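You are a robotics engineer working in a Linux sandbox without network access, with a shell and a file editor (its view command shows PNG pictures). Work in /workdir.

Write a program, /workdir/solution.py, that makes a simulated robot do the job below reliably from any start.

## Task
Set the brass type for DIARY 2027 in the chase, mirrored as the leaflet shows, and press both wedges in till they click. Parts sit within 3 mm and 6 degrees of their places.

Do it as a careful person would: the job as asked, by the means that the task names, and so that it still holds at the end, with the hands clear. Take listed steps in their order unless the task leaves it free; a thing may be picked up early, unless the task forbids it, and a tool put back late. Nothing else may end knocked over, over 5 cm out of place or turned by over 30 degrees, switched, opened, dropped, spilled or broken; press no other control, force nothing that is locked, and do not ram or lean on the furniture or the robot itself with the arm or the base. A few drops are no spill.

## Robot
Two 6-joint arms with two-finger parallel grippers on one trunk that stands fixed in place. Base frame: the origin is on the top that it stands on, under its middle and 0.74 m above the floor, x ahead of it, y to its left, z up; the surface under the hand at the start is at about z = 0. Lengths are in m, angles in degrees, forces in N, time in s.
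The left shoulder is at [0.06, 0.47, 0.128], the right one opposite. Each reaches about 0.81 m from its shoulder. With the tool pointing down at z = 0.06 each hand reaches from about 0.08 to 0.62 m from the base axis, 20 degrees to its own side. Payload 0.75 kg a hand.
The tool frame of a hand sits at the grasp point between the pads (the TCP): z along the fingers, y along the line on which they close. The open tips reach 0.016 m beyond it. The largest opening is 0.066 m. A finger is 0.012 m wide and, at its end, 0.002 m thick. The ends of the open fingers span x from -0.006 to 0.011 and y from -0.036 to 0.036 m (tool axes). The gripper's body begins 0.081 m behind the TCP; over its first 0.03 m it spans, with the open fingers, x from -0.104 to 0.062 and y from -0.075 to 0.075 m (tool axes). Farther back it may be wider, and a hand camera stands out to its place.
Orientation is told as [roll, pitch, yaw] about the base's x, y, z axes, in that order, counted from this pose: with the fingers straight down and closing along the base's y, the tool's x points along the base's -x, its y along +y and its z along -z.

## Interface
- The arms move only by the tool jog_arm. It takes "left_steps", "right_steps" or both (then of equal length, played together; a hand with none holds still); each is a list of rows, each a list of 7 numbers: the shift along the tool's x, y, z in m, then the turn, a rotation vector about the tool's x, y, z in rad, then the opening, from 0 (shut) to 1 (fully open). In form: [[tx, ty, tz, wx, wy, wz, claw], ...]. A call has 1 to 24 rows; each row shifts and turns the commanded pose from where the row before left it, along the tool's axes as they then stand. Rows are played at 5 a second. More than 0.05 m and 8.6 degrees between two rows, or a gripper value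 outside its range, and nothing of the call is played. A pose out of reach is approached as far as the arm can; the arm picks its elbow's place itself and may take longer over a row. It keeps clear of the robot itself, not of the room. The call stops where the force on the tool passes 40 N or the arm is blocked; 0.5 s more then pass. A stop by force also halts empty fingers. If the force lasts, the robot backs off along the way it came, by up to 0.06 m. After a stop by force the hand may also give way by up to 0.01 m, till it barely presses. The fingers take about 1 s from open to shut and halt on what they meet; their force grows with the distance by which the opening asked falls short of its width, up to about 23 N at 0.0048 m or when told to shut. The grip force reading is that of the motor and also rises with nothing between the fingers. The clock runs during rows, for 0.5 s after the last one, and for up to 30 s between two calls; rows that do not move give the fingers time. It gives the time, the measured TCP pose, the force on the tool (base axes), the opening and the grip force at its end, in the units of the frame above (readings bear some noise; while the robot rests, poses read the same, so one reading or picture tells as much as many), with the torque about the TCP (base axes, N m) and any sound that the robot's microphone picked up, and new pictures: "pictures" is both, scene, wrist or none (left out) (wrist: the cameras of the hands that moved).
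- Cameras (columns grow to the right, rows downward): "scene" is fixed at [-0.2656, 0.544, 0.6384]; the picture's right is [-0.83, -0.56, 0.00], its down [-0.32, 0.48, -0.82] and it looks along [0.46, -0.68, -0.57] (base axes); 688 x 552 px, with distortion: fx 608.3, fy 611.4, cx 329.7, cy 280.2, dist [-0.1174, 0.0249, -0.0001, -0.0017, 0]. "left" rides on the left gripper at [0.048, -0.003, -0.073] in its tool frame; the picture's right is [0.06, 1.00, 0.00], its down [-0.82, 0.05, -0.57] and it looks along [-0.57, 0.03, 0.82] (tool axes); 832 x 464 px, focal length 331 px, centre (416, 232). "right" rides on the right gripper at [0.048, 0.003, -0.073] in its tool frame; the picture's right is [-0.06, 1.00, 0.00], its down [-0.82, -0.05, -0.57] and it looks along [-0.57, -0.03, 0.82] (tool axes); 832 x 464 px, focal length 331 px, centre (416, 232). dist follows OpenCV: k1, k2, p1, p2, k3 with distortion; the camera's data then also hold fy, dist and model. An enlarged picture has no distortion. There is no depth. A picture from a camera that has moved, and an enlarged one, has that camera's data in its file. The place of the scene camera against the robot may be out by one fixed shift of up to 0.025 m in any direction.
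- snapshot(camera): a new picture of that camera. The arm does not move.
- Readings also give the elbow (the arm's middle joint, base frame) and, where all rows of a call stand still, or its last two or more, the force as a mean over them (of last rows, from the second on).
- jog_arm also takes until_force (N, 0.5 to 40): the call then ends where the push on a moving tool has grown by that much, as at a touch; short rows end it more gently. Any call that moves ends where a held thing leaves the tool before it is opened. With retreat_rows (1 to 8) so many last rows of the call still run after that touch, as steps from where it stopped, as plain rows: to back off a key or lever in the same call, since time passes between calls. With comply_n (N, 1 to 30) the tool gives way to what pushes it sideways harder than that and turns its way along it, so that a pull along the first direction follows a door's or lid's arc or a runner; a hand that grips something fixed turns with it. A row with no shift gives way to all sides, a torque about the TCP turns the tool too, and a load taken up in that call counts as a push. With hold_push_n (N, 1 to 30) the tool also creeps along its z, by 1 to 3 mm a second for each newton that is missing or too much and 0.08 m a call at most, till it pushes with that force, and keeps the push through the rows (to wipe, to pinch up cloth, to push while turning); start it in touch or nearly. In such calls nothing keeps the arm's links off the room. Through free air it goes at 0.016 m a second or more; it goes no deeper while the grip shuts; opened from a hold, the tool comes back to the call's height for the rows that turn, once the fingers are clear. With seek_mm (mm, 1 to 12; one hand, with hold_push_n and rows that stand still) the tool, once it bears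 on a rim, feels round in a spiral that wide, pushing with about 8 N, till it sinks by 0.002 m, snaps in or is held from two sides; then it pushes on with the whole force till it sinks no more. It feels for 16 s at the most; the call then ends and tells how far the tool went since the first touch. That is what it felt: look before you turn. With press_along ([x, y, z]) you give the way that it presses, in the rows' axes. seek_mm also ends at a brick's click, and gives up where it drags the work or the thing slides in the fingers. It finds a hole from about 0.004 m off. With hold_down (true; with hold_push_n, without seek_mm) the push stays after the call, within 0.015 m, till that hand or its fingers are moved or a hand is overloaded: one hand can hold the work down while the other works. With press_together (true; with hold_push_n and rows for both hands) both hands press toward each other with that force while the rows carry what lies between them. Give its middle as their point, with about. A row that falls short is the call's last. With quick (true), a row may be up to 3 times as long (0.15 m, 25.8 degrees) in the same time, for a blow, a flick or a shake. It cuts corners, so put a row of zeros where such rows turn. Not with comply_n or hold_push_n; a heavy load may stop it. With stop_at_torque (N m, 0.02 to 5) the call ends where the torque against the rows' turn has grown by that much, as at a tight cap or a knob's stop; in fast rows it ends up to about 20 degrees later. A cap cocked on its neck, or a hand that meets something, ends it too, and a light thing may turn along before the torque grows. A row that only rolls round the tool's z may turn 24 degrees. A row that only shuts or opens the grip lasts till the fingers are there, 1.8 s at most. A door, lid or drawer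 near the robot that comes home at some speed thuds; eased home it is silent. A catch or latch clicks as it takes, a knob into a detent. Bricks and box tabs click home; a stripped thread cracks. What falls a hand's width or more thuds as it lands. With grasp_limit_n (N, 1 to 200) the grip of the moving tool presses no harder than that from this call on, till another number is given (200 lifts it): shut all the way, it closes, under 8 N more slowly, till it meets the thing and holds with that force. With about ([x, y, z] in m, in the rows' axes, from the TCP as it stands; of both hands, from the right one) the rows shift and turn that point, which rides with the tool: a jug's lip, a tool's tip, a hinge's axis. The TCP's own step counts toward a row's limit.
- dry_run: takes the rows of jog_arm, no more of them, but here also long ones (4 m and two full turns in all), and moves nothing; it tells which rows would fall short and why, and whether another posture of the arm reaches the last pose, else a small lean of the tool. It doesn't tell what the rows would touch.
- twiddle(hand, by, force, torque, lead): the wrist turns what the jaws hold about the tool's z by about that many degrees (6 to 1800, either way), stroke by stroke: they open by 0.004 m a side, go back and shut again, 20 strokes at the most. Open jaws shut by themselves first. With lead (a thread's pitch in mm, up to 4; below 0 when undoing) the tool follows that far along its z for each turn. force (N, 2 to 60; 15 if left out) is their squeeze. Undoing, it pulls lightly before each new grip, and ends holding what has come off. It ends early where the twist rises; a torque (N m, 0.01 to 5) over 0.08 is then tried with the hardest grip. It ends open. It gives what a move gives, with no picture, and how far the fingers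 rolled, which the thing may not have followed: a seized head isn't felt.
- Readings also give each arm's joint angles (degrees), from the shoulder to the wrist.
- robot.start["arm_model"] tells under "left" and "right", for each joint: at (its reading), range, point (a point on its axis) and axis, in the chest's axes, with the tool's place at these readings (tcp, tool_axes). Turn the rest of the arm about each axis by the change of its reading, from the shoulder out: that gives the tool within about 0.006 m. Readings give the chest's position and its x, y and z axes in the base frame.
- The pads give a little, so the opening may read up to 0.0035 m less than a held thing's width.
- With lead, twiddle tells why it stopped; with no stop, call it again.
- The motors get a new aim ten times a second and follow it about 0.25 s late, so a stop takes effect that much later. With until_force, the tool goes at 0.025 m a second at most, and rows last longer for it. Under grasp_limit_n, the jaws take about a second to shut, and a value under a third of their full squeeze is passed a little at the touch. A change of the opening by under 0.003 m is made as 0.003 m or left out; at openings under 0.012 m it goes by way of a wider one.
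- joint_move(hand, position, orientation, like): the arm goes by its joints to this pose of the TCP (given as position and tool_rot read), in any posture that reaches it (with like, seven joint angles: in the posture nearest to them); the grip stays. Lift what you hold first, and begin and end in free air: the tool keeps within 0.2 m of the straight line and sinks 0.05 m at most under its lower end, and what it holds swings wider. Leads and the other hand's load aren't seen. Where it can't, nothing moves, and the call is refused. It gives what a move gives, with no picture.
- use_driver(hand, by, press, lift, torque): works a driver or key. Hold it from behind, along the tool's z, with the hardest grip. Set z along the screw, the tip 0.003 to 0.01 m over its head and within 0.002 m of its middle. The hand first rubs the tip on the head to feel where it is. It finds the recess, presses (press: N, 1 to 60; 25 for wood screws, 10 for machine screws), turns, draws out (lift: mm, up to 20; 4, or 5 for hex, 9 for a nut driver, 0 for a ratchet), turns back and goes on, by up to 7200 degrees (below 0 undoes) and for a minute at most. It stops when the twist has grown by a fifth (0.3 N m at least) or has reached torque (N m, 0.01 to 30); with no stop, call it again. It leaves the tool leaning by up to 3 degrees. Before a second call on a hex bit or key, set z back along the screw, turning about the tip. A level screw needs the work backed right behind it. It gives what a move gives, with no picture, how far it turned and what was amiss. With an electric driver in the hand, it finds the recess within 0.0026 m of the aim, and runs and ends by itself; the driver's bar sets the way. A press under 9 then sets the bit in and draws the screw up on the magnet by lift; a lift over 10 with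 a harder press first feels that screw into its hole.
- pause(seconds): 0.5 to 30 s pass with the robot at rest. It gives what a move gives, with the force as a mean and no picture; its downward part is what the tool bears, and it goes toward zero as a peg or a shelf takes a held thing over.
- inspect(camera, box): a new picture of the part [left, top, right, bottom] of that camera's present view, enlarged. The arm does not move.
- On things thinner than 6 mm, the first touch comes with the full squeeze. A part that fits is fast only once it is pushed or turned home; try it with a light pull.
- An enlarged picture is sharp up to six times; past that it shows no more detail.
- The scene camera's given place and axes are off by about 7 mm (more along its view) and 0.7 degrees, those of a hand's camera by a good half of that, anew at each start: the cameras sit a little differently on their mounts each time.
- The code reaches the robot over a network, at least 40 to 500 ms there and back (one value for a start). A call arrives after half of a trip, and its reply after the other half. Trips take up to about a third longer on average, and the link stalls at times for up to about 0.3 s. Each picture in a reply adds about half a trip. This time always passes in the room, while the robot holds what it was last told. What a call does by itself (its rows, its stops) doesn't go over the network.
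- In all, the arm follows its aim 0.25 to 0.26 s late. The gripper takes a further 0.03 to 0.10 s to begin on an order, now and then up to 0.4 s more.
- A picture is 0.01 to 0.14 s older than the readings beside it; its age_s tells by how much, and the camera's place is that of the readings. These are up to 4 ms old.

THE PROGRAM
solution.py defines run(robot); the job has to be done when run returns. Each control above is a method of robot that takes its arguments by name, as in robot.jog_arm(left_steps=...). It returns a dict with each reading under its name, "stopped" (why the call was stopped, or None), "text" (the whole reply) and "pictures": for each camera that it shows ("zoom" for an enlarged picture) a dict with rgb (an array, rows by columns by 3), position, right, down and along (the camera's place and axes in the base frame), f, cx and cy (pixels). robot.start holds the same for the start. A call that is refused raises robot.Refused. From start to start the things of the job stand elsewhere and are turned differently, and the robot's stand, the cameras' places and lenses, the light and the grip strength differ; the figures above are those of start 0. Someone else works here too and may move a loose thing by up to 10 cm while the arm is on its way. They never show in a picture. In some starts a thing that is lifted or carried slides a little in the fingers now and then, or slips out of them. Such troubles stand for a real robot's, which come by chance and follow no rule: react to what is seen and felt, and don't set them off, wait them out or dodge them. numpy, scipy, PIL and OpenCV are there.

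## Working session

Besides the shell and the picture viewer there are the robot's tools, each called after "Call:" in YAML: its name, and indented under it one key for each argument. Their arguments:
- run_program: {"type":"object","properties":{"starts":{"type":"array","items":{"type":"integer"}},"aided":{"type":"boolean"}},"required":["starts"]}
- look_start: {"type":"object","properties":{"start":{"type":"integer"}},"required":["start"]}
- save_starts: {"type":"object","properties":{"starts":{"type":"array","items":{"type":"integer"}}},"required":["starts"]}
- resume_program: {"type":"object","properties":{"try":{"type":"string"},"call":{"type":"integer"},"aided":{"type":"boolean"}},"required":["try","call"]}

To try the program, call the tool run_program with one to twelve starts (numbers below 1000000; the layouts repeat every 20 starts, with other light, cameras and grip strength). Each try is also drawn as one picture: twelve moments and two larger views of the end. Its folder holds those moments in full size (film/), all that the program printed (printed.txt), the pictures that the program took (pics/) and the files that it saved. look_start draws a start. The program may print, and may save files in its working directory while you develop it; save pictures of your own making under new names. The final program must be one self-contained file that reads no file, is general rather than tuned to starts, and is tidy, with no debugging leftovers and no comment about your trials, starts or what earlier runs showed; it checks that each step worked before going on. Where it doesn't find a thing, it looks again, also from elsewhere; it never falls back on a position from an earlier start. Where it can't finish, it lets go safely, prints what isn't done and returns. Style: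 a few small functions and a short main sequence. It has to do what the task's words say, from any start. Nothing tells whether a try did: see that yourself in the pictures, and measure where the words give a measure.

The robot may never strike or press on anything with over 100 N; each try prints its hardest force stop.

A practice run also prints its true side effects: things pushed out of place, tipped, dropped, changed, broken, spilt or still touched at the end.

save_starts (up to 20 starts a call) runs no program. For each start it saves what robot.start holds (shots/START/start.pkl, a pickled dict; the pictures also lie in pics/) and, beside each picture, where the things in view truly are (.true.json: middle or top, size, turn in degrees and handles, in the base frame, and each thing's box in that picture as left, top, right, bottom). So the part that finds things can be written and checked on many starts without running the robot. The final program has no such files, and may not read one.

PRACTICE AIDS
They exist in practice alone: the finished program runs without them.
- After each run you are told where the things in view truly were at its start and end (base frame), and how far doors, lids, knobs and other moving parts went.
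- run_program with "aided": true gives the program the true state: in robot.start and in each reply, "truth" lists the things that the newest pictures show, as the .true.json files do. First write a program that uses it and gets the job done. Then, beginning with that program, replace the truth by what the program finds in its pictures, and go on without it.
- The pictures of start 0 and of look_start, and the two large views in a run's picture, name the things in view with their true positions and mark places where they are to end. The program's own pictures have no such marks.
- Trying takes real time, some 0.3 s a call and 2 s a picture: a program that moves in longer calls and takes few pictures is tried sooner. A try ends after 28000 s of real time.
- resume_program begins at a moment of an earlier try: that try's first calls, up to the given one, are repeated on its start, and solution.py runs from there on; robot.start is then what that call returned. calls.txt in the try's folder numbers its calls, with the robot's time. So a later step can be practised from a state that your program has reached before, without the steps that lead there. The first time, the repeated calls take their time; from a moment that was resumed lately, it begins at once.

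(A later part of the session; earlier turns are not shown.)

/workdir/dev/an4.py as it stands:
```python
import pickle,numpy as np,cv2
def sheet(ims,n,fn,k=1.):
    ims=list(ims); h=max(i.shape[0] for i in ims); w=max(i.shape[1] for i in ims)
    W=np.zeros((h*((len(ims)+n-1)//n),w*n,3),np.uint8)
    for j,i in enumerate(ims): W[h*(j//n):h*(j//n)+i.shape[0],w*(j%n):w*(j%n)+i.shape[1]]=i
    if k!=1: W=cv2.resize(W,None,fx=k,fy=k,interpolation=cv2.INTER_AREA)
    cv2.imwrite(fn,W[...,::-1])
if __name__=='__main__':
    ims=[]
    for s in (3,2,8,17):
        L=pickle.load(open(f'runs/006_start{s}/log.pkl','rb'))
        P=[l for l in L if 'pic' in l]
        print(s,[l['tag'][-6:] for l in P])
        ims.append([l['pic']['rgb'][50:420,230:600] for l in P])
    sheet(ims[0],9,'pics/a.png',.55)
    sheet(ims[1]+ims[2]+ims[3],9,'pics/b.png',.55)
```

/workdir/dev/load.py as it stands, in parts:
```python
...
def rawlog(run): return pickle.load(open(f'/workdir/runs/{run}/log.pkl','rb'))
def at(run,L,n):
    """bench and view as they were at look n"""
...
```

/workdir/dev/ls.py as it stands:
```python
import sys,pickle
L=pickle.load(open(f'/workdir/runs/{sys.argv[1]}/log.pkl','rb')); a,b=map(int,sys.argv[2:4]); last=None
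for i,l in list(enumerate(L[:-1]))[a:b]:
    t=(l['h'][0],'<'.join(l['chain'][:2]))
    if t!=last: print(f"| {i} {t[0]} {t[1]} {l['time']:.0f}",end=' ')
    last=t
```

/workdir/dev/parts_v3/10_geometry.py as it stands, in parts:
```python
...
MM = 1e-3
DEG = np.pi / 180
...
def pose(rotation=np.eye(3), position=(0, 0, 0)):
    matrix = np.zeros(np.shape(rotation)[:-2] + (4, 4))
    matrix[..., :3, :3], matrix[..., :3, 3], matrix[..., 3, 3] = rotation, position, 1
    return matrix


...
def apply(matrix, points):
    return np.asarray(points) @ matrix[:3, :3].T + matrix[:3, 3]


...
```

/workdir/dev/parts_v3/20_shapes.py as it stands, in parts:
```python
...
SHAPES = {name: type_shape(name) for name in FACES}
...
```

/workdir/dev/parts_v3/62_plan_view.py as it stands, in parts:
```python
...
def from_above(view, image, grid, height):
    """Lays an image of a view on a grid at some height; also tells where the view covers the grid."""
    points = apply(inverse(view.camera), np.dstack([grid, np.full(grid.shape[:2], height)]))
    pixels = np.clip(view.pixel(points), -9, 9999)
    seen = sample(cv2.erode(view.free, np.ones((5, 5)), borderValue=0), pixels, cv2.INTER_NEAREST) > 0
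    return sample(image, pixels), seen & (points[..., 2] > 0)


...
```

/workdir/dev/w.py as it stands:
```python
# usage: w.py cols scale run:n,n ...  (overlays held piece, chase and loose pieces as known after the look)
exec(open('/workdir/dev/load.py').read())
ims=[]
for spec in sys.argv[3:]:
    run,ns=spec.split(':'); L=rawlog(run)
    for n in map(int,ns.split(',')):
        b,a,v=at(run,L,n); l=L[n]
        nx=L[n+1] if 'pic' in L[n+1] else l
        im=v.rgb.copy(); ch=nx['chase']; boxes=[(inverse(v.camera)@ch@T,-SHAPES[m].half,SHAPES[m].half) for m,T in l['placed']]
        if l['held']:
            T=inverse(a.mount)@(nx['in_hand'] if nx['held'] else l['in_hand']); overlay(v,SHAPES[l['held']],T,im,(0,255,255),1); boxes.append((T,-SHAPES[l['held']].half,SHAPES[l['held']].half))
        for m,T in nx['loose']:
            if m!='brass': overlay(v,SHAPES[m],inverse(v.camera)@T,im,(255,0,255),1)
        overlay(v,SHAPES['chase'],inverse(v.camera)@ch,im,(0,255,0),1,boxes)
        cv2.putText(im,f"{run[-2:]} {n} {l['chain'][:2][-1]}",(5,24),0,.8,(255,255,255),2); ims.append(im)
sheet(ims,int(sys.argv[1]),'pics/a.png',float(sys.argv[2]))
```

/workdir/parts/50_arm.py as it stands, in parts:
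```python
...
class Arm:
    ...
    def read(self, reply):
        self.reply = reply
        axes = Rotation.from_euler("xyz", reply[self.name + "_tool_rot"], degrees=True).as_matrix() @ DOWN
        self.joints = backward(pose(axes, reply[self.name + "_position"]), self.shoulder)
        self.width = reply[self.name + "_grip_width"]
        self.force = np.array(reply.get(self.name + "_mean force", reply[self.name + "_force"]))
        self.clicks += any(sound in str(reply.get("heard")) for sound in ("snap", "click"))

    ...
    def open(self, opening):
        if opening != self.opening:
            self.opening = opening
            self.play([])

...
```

```bash
cd /workdir && grep -n -A75 "^quad" runs/021_start68/notes.txt | tail -62 | cut -c1-150; grep -A40 "does not go into" runs/021_start68/notes.txt | cut -c1-150 | tail -28
```

```text
228-   lower 1 [-0.7  5. ] [-0.5 -0.9  5.7  6.6 -0.1  0.1] [-0.81 -5.42 -0.36]
229-   lower 1 [0. 1.] [ 0.8  0.4  1.2  0.1 -0.1  0.1] [-1.05 -7.46 -0.43]
230-   held 131 0.54 0.59 32 [ 0.1 -0.  -0.1 -0.2 -0.   0. ] 0.0242
231-   chase 131 0.54 28 [-0.45  0.    0.05  0.03  0.03  0.08]
232-   home [ 1.6  0.2  0.4  0.2 -0.1  0. ] [-1.43 -7.68 -1.03]
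233-   chase 132 0.47 63 [ 0.33 -0.11  0.    0.08 -0.11 -0.04]
234-   placed 132 quad 0.65 [ 1.   0.3  1.1 -0.1 -0.2  0. ]
235-   examine wedge 134 [22.9 14.1 11.   7.2  5.3] [0.51 0.4  0.35 0.3  0.29] [ 154.9  222.4    6.9 -155.1   89.8  -15.5]
236-wedge left [ 154.9  222.4    6.9 -155.1   89.8  -15.5] seat [ 0.54 -0.46 -0.71] 1073
237-   hover 135 0.59 [ 0.4 -0.1 -0.1 -0.4  0.2 -0.1]
238-   gripped 0.0238 [ 0.5  0.   0.2  0.   0.  -0. ]
239-   held 136 0.54 0.58 34 [ 0.6  0.2 -0.6 -0.2  0.5 -0. ] 0.0238
240-   held 137 0.41 0.44 35 [ 0.   0.   0.1 -0.1 -0.4  0.1] 0.0238
241-   chase 137 0.52 58 [ 0.57  0.08  0.25 -0.07 -0.02  0.07]
242-   held 138 0.61 0.59 34 [-0.2 -0.1  0.3 -0.3 -0.3 -0.3] 0.0238
243-   chase 138 0.47 22 [-0.12 -0.16 -0.4   0.05  0.15 -0.28]
244-   held 139 0.61 0.61 34 [-0.  -0.   0.1 -0.1 -0.  -0. ] 0.0238
245-   chase 139 0.44 17 [ 0.3  -0.32 -0.08  0.01 -0.   -0.01]
246-   error [-0.76  0.57 -0.39  0.06 -0.15 -0.13]
247-   lower 1 [4.  9.7] [-1.1  2.3  9.4  9.2  0.2 -0. ] [ 0.53 -0.5   1.53]
248-   lower 1 [-2.   9.7] [ 1.7 -2.   9.1  9.1 -0.4 -0.7] [-3.49  6.94  1.95]
249-   lower 1 [-0.7  5. ] [-0.7 -1.2  6.1  6.9  0.6  0.3] [3.38 0.14 7.12]
250-   lower 1 [0. 3.] [-1.6 -0.6  7.7  0.4  1.1  0.3] [2.62 1.29 9.97]
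251-   held 140 0.46 0.48 35 [-0.   0.   0.  -0.   0.  -0.1] 0.0238
252-   chase 140 0.5 24 [-0.17  0.46  0.15 -0.03  0.01  0.04]
253-   held 141 0.44 0.46 34 [-0.  -0.  -0.1 -0.  -0.2 -0. ] 0.0238
254-   chase 141 0.51 53 [-0.08 -0.05  0.02 -0.02 -0.17  0.23]
255-   held 142 0.57 0.59 35 [-0.   0.   0.1  0.   0.1 -0. ] 0.0238
256-   chase 142 0.57 15 [ 0.13  0.09 -0.35  0.05  0.13 -0.21]
257-   held 143 0.59 0.59 35 [ 0.   0.   0.  -0.1  0.1 -0. ] 0.0238
258-   chase 143 0.38 18 [-0.11  0.01 -0.03  0.02 -0.02 -0.03]
259-   error [-0.39  0.41 -0.74  0.25  0.23  0.02]
260-   lower 1 [4.  9.7] [-0.4  2.1  9.3  9.3  0.1  0. ] [ 0.48 -0.53  1.63]
261-   lower 1 [-2.   9.7] [ 0.2 -3.  10.3  9.3  0.1 -0.3] [-3.46  8.37  2.8 ]
262-   lower 1 [-0.7  5. ] [ 0.2 -1.6  6.8  6.8  0.3  0.3] [2.51 2.03 7.55]
263-   lower 1 [0. 3.] [-0.8 -1.3  8.1  0.2  0.6  0.3] [ 2.85  0.57 10.  ]
264-   held 144 0.48 0.48 35 [-0.   0.  -0.  -0.1  0.   0. ] 0.0238
265-   chase 144 0.51 24 [0.01 0.06 0.   0.01 0.02 0.09]
266-   held 145 0.49 0.5 35 [ 0.   0.2 -0.1  0.3 -0.3  0.1] 0.0238
267-   chase 145 0.52 53 [-0.42  0.06  0.48 -0.07 -0.12  0.13]
268-   held 146 0.59 0.59 35 [-0.  -0.   0.1  0.2 -0.   0.1] 0.0238
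269-   chase 146 0.49 21 [ 0.26 -0.06 -0.27  0.04  0.17 -0.25]
270-   held 147 0.53 0.54 35 [ 0.  -0.   0.1  0.1  0.2  0.1] 0.0238
271-   chase 147 0.48 18 [ 0.12 -0.36  0.05  0.01 -0.03  0.03]
272-   error [-0.23  0.25 -0.48  0.18  0.35  0.38]
273-   lower 1 [4.  9.7] [-0.1 -0.1  9.8  8.7 -0.1 -0.2] [-1.06  1.96  0.69]
274-   lower 1 [-2.   9.7] [-0.2 -2.9 10.3  9.5 -0.2 -0.3] [-3.32  6.95  2.08]
275-   lower 1 [-0.7  5. ] [-0.8 -1.6  6.8  7.   0.3 -0.1] [ 2.51 -0.52  6.22]
276-   lower 1 [0. 3.] [-1.9 -0.9  8.1  0.3  0.7  0.3] [1.41 0.95 8.96]
277-   held 148 0.43 0.44 35 [-0.   0.  -0.   0.1 -0.  -0. ] 0.0238
278-   chase 148 0.49 24 [ 0.17  0.29 -0.13  0.01  0.01  0.08]
279-TROUBLE the wedge does not go into its slot 1174 1068
280-   held 149 0.56 0.59 35 [ 0.2 -0.1 -0.6 -0.2  0.6 -0.2] 0.0238
281-   chase 150 0.48 120 [-0.56 -0.29  0.14 -0.07  0.06  0.03]
282-   examine wedge 152 [22.1 10.2 10.   3.8  2.3] [0.51 0.34 0.33 0.26 0.24] [303.2 142.1   6.9   3.8  89.5  39. ]
283-wedge left [303.2 142.1   6.9   3.8  89.5  39. ] seat [-0.57 -0.4  -0.71] 1216
284-   hover 153 0.66 [ 0.1 -0.4 -0.2 -0.3  0.7 -0.1]
285-   gripped 0.0238 [-0.9  0.   0.1  0.   0.  -0. ]
286-   held 154 0.53 0.53 36 [-0.5  0.1 -0.4 -0.2 -0.3 -0.2] 0.0238
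287-   held 155 0.42 0.45 36 [-0.1  0.   0.4 -0.1 -0.3 -0.1] 0.0238
288-   chase 155 0.45 53 [ 0.46  0.49  0.29  0.02 -0.19  0.23]
289-   held 156 0.6 0.61 36 [-0.1 -0.  -0.  -0.2 -0.4 -0.1] 0.0238
   chase 157 0.51 14 [-0.08 -0.05 -0.1   0.01 -0.02 -0.08]
   error [-0.58  0.23  0.41  0.29  0.18  0.31]
   lower 1 [4.  9.7] [ 0.2  1.9  9.6  9.1 -0.2  0.3] [ 0.77 -0.88  1.48]
   lower 1 [-2.   9.7] [ 0.5 -3.1 10.   9.  -0.1 -0.3] [-2.21  6.31  1.79]
   lower 1 [-0.7  5. ] [ 0.2 -1.4  5.2  6.2 -0.1 -0.1] [ 2.24 -2.88 -0.58]
   lower 1 [0. 3.] [-0.4 -0.9  5.3 -0.1 -0.2  0.1] [ 1.75 -2.57  0.77]
   held 158 0.41 0.49 36 [-0.3 -0.1  2.   0.1  2.8 -0.2] 0.0238
   chase 158 0.49 23 [-0.1  -0.06  0.03  0.01  0.01  0.06]
   chase 159 0.53 65 [ 0.26  0.27  0.23 -0.14 -0.15  0.18]
   placed 159 wedge 0.63 [ 0.2 -0.4  3.3  1.6 -1.4  0.4]
   chase 160 0.51 62 [-0.17 -0.62  0.22  0.14  0.15 -0.03]
   chase 161 0.48 54 [-0.12 -0.15  0.71  0.01  0.09  0.05]
   press 4 [-0.2 -0.2  1.5  0.1  0.  -0.1] [-0.14 -1.15  8.66] 0
   TEXT 1302 ['heard: snap']
   press 8 [-0.5 -0.4  0.6  0.   0.  -0. ] [ 0.63 -3.44 14.54] 1
   examine wedge 163 [25.   8.2  7.2  3.1  1.8] [0.49 0.29 0.28 0.24 0.23] [ 153.9  222.1    6.4   61.    89.8 -159.7]
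wedge left [ 153.9  222.1    6.4   61.    89.8 -159.7] seat [ 0.53 -0.46 -0.71] 1309
   hover 164 0.59 [ 0.5 -0.1  0.2 -0.3 -0.1  0.1]
   gripped 0.0238 [ 0.2  0.  -0.4  0.   0.  -0. ]
   held 165 0.57 0.58 36 [ 0.2  0.1  0.1  0.2  0.5 -0.2] 0.0238
   held 166 0.46 0.47 35 [ 0.1  0.  -0.  -0.1 -0.4 -0.2] 0.0238
   chase 166 0.51 46 [-0.06  0.49 -1.   -0.05 -0.13 -0.23]
   held 167 0.56 0.58 36 [-0.3  0.1  0.5  0.2 -0.2  0.2] 0.0238
   chase 167 0.51 15 [-0.    0.2  -0.05  0.    0.07  0.04]
   held 168 0.53 0.53 36 [-0.1  0.   0.1  0.1 -0.   0. ] 0.0238
   chase 168 0.6 9 [-0.13 -0.06  0.14 -0.    0.02  0.06]
   error [-0.65 -0.44  0.25 -0.06 -0.24  0.19]
   lower -1 [4.  9.7] [ 0.4 -2.2  9.8 -9.2 -0.1 -0.1] [ 0.17 -0.96  1.62]
```

```bash
cd /workdir && python dev/w.py 2 1 021_start68:139,140,144,158; grep -A22 "^Y" runs/021_start68/notes.txt | grep "lower\|home\|placed"
```

```text
   lower -1 [4.  9.7] [ 1.6 -1.2  9.5 -8.4 -0.5  0.1] [0.1  3.85 8.6 ]
   lower -1 [-2.   9.7] [-0.2  2.1 11.3 -9.   0.1  0.2] [ 1.75 -5.27 -1.73]
   lower -1 [-0.7  5. ] [-1.3  0.6  5.6 -6.1  0.1  0. ] [-1.02  4.23 -1.51]
   lower -1 [0. 1.] [-2.3 -0.4  1.3  0.2  0.3 -0.1] [-1.26  4.73 -0.56]
   home [ 0.2 -0.4  1.1 -0.  -0.3 -0.2] [-0.21 -5.17 -1.72]
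   placed 87 Y 0.52 [ 0.  -0.2  1.  -0.1  0.2 -0.1]
```

View /workdir/pics/a.png

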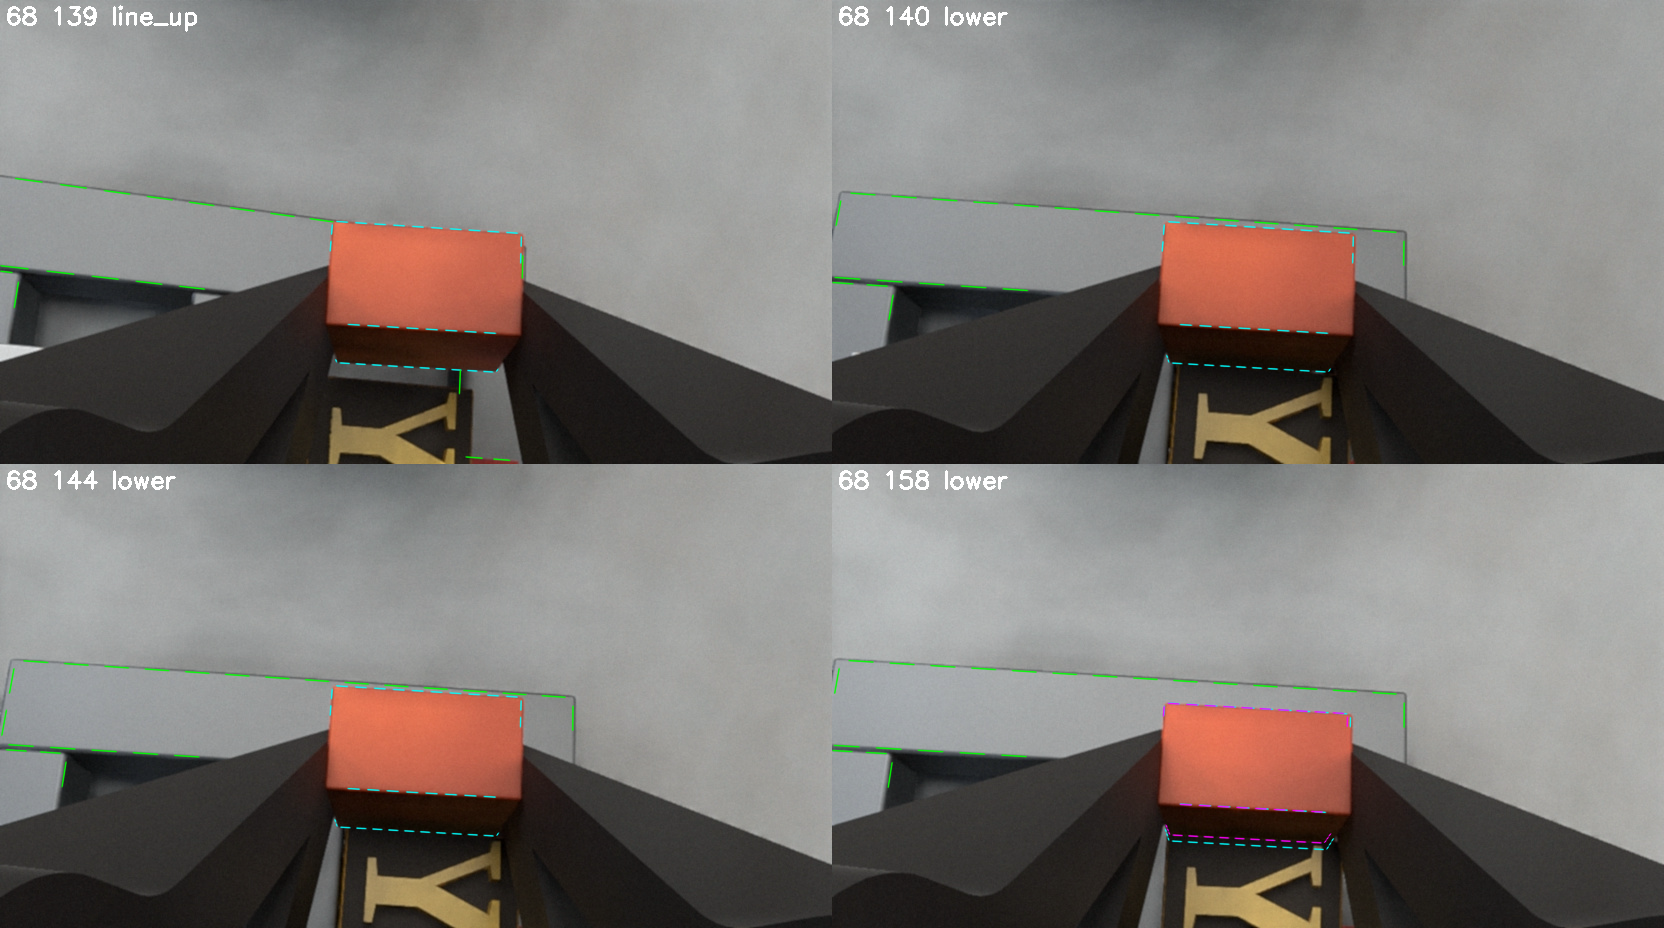

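```bash
cd /workdir && python dev/ls.py 021_start56 111 116; python dev/w.py 2 1 021_start56:112,113,152,230; cat dev/w.py
```

```text
| 111 l pick<set_piece 792 | 112 l overview<find_chase_again 806 | 113 l find<set_piece 809 | 114 r find<set_piece 824 | 115 r overview<survey_views 837 # usage: w.py cols scale run:n,n ...  (overlays held piece, chase and loose pieces as known after the look)
exec(open('/workdir/dev/load.py').read())
ims=[]
for spec in sys.argv[3:]:
    run,ns=spec.split(':'); L=rawlog(run)
    for n in map(int,ns.split(',')):
        b,a,v=at(run,L,n); l=L[n]
        nx=L[n+1] if 'pic' in L[n+1] else l
        im=v.rgb.copy(); ch=nx['chase']; boxes=[(inverse(v.camera)@ch@T,-SHAPES[m].half,SHAPES[m].half) for m,T in l['placed']]
        if l['held']:
            T=inverse(a.mount)@(nx['in_hand'] if nx['held'] else l['in_hand']); overlay(v,SHAPES[l['held']],T,im,(0,255,255),1); boxes.append((T,-SHAPES[l['held']].half,SHAPES[l['held']].half))
        for m,T in nx['loose']:
            if m!='brass': overlay(v,SHAPES[m],inverse(v.camera)@T,im,(255,0,255),1)
        overlay(v,SHAPES['chase'],inverse(v.camera)@ch,im,(0,255,0),1,boxes)
        cv2.putText(im,f"{run[-2:]} {n} {l['chain'][:2][-1]}",(5,24),0,.8,(255,255,255),2); ims.append(im)
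sheet(ims,int(sys.argv[1]),'pics/a.png',float(sys.argv[2]))
```

View /workdir/pics/a.png

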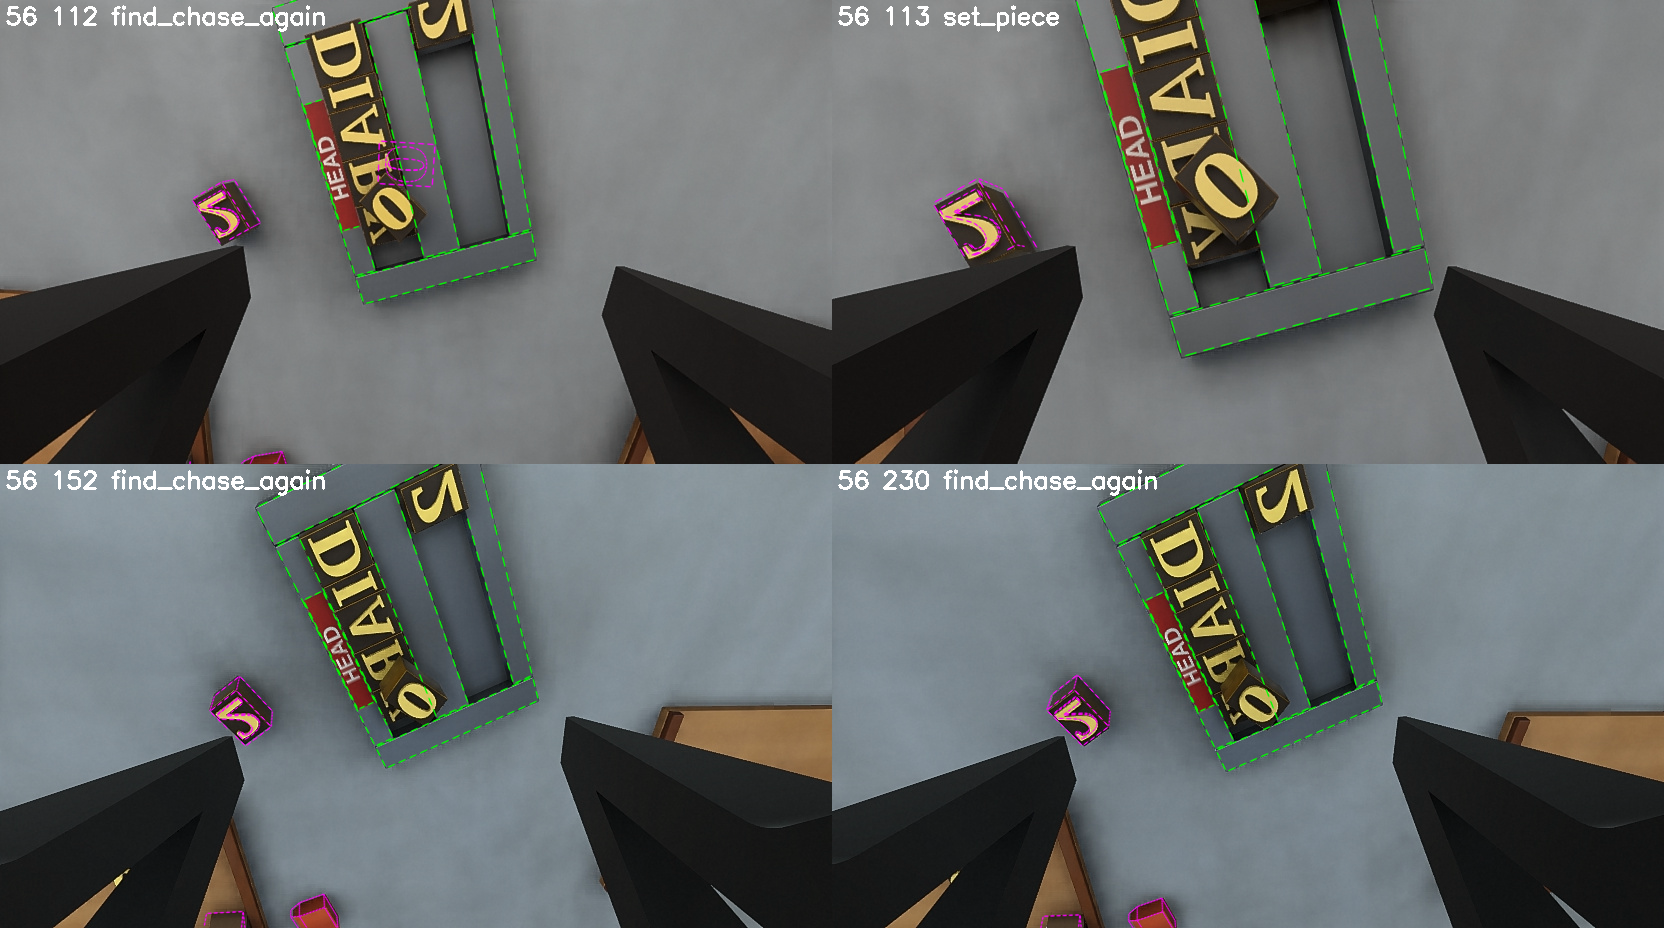

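```bash
cd /workdir && cat > dev/t37.py <<'E'
import pickle,numpy as np
np.set_printoptions(suppress=True,linewidth=200)
D=pickle.load(open('/tmp/lagdata.pkl','rb')); DEG=np.pi/180
def test(qb,k,kall,R=.22):
    res=[]
    for key,d in D.items():
        x=np.array([[0,0,-.12,0],[.1,-.15,-.5,-.07],[0,-.12,-.25,-.05],[0,-.4,-.1,-.05],[0,-.3,-.2,0],[0,0,-.1,0]])
        P=np.tile(np.diag([.3,.03,.15,.02])**2,(6,1,1))
        for q,dc,dq,err,g,sw,t in d:
            s=np.sign(dc); A=np.c_[np.ones(6),g,s,s*np.abs(g)]
            P[:,0,0]+=qb**2+(k*dq/DEG)**2+(kall*np.abs(dq).max()/DEG)**2
            e=np.degrees(err)-(A*x).sum(1); ok=(np.abs(dq)>.15*DEG)&(dq*dc>0)
            if not sw[0]: res.append(np.where(ok,e,np.nan))
            PA=np.einsum('jab,jb->ja',P,A); K=PA/((A*PA).sum(1)+R**2)[:,None]*ok[:,None]
            x=x+K*e[:,None]; P=P-K[:,:,None]*PA[:,None]
    R_=np.array(res); print(qb,k,kall,np.round(np.sqrt(np.nanmean(R_**2,0)),3),np.round(np.nanpercentile(np.abs(R_),99,axis=0),2),flush=True)
for a in ((.06,0,0),(.1,0,0),(.06,.005,0),(.06,.01,0),(.04,.02,0),(.06,0,.003),(.04,0,.006),(.04,.01,.003)): test(*a)
E
python dev/t37.py
cat > dev/t38.py <<'E'
exec(open('/workdir/dev/load.py').read())
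import os
PLAN = np.dstack(np.meshgrid(np.arange(-80, 80), np.arange(-58, 58), [33]))*1.
PLAN=np.stack(np.meshgrid(np.arange(-80, 80), np.arange(-58, 58), 33),-1)[:,:,0]*MM
def strange(bench, view):
    faces, bodies = np.zeros((2,) + PLAN.shape[:2], np.float32)
    for piece in bench.placed:
        shape, middle = SHAPES[piece.name], piece.pose[:2, 3]
        bodies[np.all(np.abs(PLAN[..., :2] - middle) < shape.half[:2] + 4 * MM, axis=2)] = 1
        for points in getattr(shape, "rings", [])[:1]:
            cv2.fillPoly(faces, [np.int32(16 * (points + (middle - PLAN[0, 0, :2]) / MM)) for points in shape.rings], 1, shift=4)
    brass = np.float32(view.yellowness - view.redness > 0.24)
    shine = brass * view.smooth[..., 1]
    grid = apply(bench.chase, PLAN)
    (brass, seen), (shine, _) = [from_above(view, image, grid[..., :2], grid[..., 2].mean()) for image in (brass, shine)]
    shine = np.float32(shine > 0.6 * np.percentile(shine[seen & (faces > 0)], 80)) if (seen&(faces>0)).any() else shine*0
    odd = np.where(bodies, 2*np.abs(cv2.GaussianBlur(shine - faces, (0, 0), 1.5)), brass) * seen
    return cv2.GaussianBlur(odd, (0, 0), 6),odd,shine,faces
ims=[]
for run in sorted(os.listdir('runs')):
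    if run[:3] not in ('021',): continue
    L=rawlog(run); ns=[n for n,l in enumerate(L[:-1]) if 'find_chase_again' in l['chain'] and l['placed']][:3]
    for n in ns:
        b,a,v=at(run,L,n); b.chase=L[n+1]['chase']; s,odd,sh,fa=strange(b,v); k=np.unravel_index(s.argmax(),s.shape)
        print(run,n,round(float(s.max()),2),PLAN[k]*1e3)
        g=apply(b.chase,PLAN); im=from_above(v,v.rgb,g[...,:2],.033)[0]
        ims.append(np.vstack([im,np.uint8(np.dstack([sh,fa,np.clip(odd,0,1)])*255)]))
sheet(ims,7,'pics/a.png',1.5)
E
python dev/t38.py
```

```text
0.06 0 0 [0.126 0.191 0.283 0.243 0.252 0.285] [0.34 0.52 0.87 0.81 0.69 0.9 ]
0.1 0 0 [0.122 0.19  0.279 0.242 0.253 0.282] [0.34 0.52 0.84 0.79 0.7  0.87]
0.06 0.005 0 [0.114 0.189 0.276 0.234 0.251 0.284] [0.31 0.54 0.84 0.78 0.67 0.85]
0.06 0.01 0 [0.112 0.189 0.277 0.235 0.252 0.286] [0.33 0.54 0.83 0.77 0.68 0.86]
0.04 0.02 0 [0.114 0.19  0.28  0.238 0.255 0.288] [0.31 0.55 0.85 0.8  0.67 0.85]
0.06 0 0.003 [0.116 0.189 0.276 0.238 0.253 0.278] [0.32 0.53 0.84 0.77 0.67 0.84]
0.04 0 0.006 [0.116 0.191 0.279 0.239 0.258 0.281] [0.34 0.55 0.84 0.77 0.68 0.84]
0.04 0.01 0.003 [0.113 0.19  0.277 0.237 0.255 0.285] [0.33 0.54 0.84 0.77 0.67 0.83]
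021_start56 77 0.25 [47. 21. 33.]
021_start56 98 0.31 [28. 23. 33.]
021_start56 112 0.75 [-20.  19.  33.]
021_start63 122 0.31 [25. 22. 33.]
021_start65 84 0.61 [-7. 23. 33.]
021_start66 40 0.16 [49. 22. 33.]
021_start66 43 0.18 [49. 21. 33.]
021_start66 68 0.16 [49. 25. 33.]
021_start67 97 0.35 [27. 23. 33.]
021_start67 102 0.35 [25. 22. 33.]
021_start67 150 0.42 [-15.  57.  33.]
021_start68 60 0.15 [39. 23. 33.]
021_start68 150 0.31 [  7. -21.  33.]
021_start70 63 0.23 [24. 21. 33.]
021_start81 68 0.26 [26. 22. 33.]
```

View /workdir/pics/a.png

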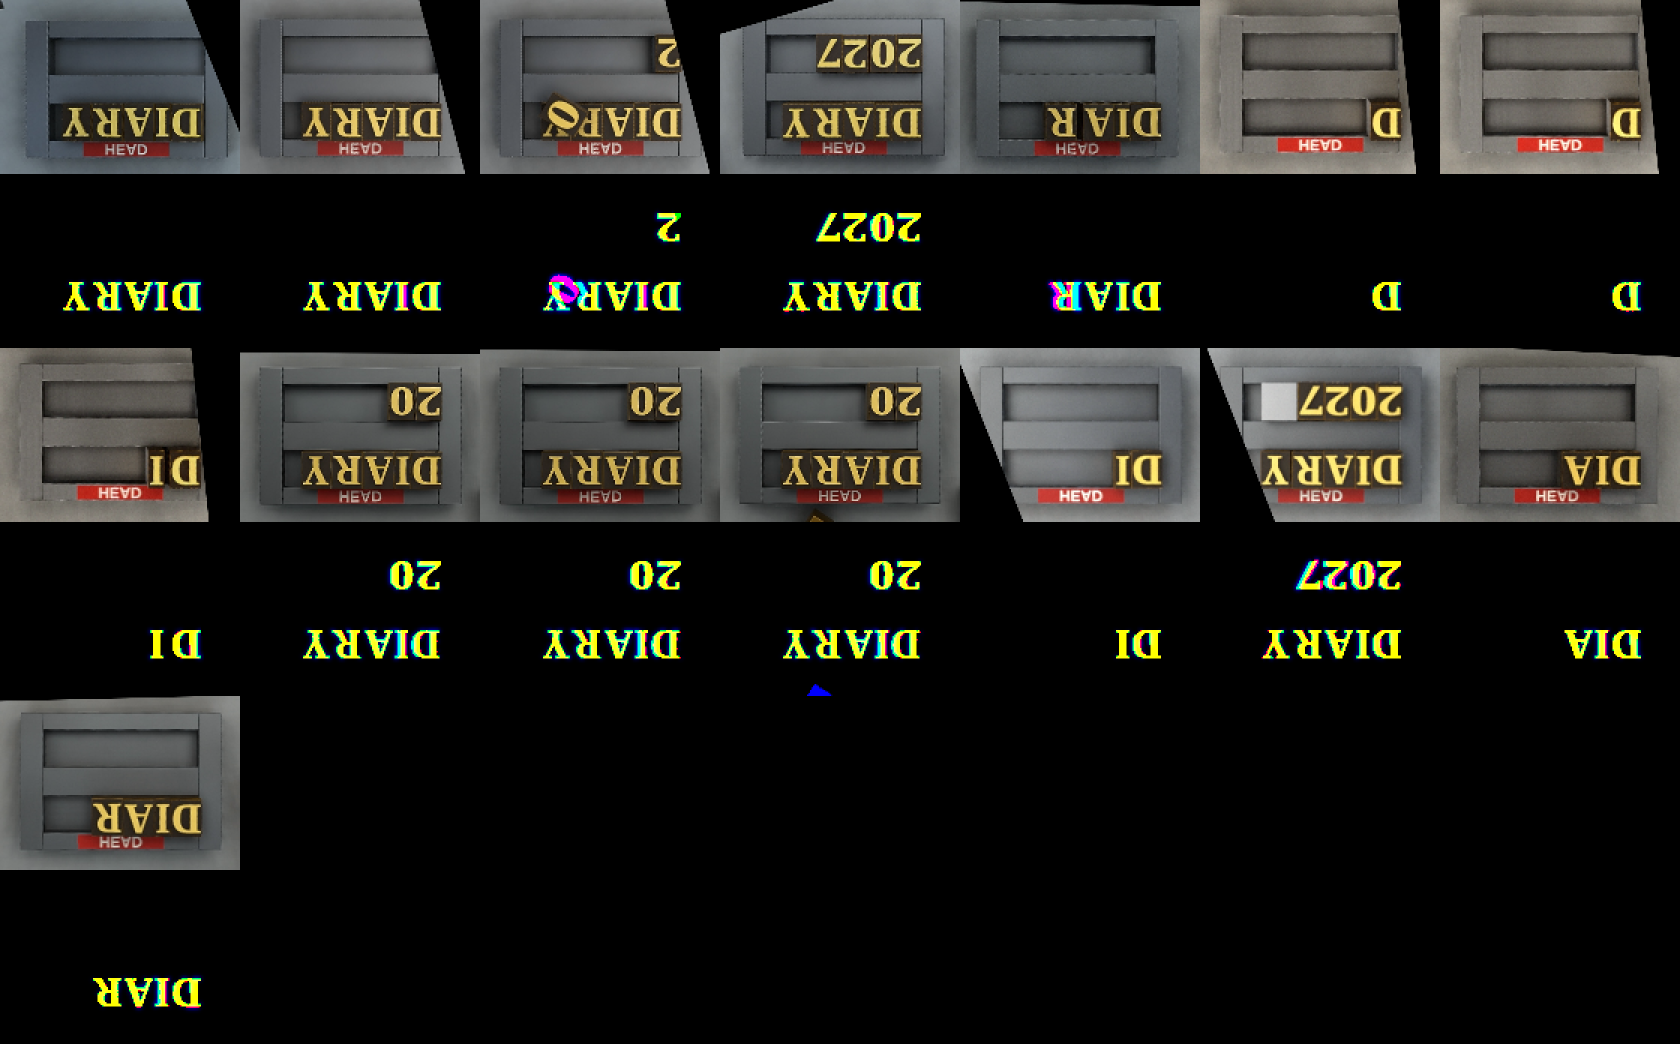

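```bash
cd /workdir && ls && ls parts dev && wc -l parts/*.py solution.py && cat dev/build.py
```

```text
dev
lay.py
parts
pics
runs
shots
solution.py
start0
dev:
an1.py
an10.py
an11.py
an12.py
an13.py
an2.py
an3.py
an4.py
an5.py
an6.py
an7.py
an8.py
an9.py
base0.py
base1.py
build.py
calib.pkl
chasefits.pkl
chasefits2.pkl
ed.py
glyphims.pkl
glyphs.pkl
kin0.py
lo.py
load.py
logging.inc
ls.py
m.py
m2.py
mkglyphs.py
mkstate.py
p_back.py
p_dry.py
p_dry2.py
p_exam.py
p_press.py
p_ramp.py
p_steer.py
p_survey.py
parts_v1
parts_v2
parts_v3
plot.py
selfhits.pkl
state.inc
t1.py
t10.py
t11.py
t12.py
t13.py
t14.py
t15.py
t16.py
t17.py
t18.py
t19.py
t2.py
t20.py
t21.py
t22.py
t23.py
t24.py
t25.py
t26.py
t27.py
t28.py
t29.py
t3.py
t30.py
t31.py
t32.py
t33.py
t34.py
t35.py
t36.py
t37.py
t38.py
t4.py
t5.py
t6.py
t7.py
t8.py
t9.py
v.py
vis0.py
w.py

parts:
00_head.py
10_geometry.py
15_faces.py
20_shapes.py
30_fit.py
40_kinematics.py
45_room.py
50_arm.py
60_chase.py
62_plan_view.py
64_pieces.py
70_bench.py
72_examine.py
80_plan.py
85_handle.py
90_main.py
    13 parts/00_head.py
    63 parts/10_geometry.py
    34 parts/15_faces.py
   107 parts/20_shapes.py
   130 parts/30_fit.py
    51 parts/40_kinematics.py
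   109 parts/45_room.py
   162 parts/50_arm.py
    75 parts/60_chase.py
    53 parts/62_plan_view.py
   134 parts/64_pieces.py
   169 parts/70_bench.py
   136 parts/72_examine.py
   114 parts/80_plan.py
   269 parts/85_handle.py
   131 parts/90_main.py
  1793 solution.py
  3543 total
import glob,re,sys
src=''.join(open(f).read() for f in sorted(glob.glob('/workdir/parts/*.py')))
if not sys.argv[1:]: src=re.sub(r'(?m)^ *note\(.*\n','',src)
for extra in sys.argv[1:]: src+='\n\n'+open(extra).read()
open('/workdir/solution.py','w').write(src)
compile(src,'solution.py','exec'); print(len(src.splitlines()),'lines')
```

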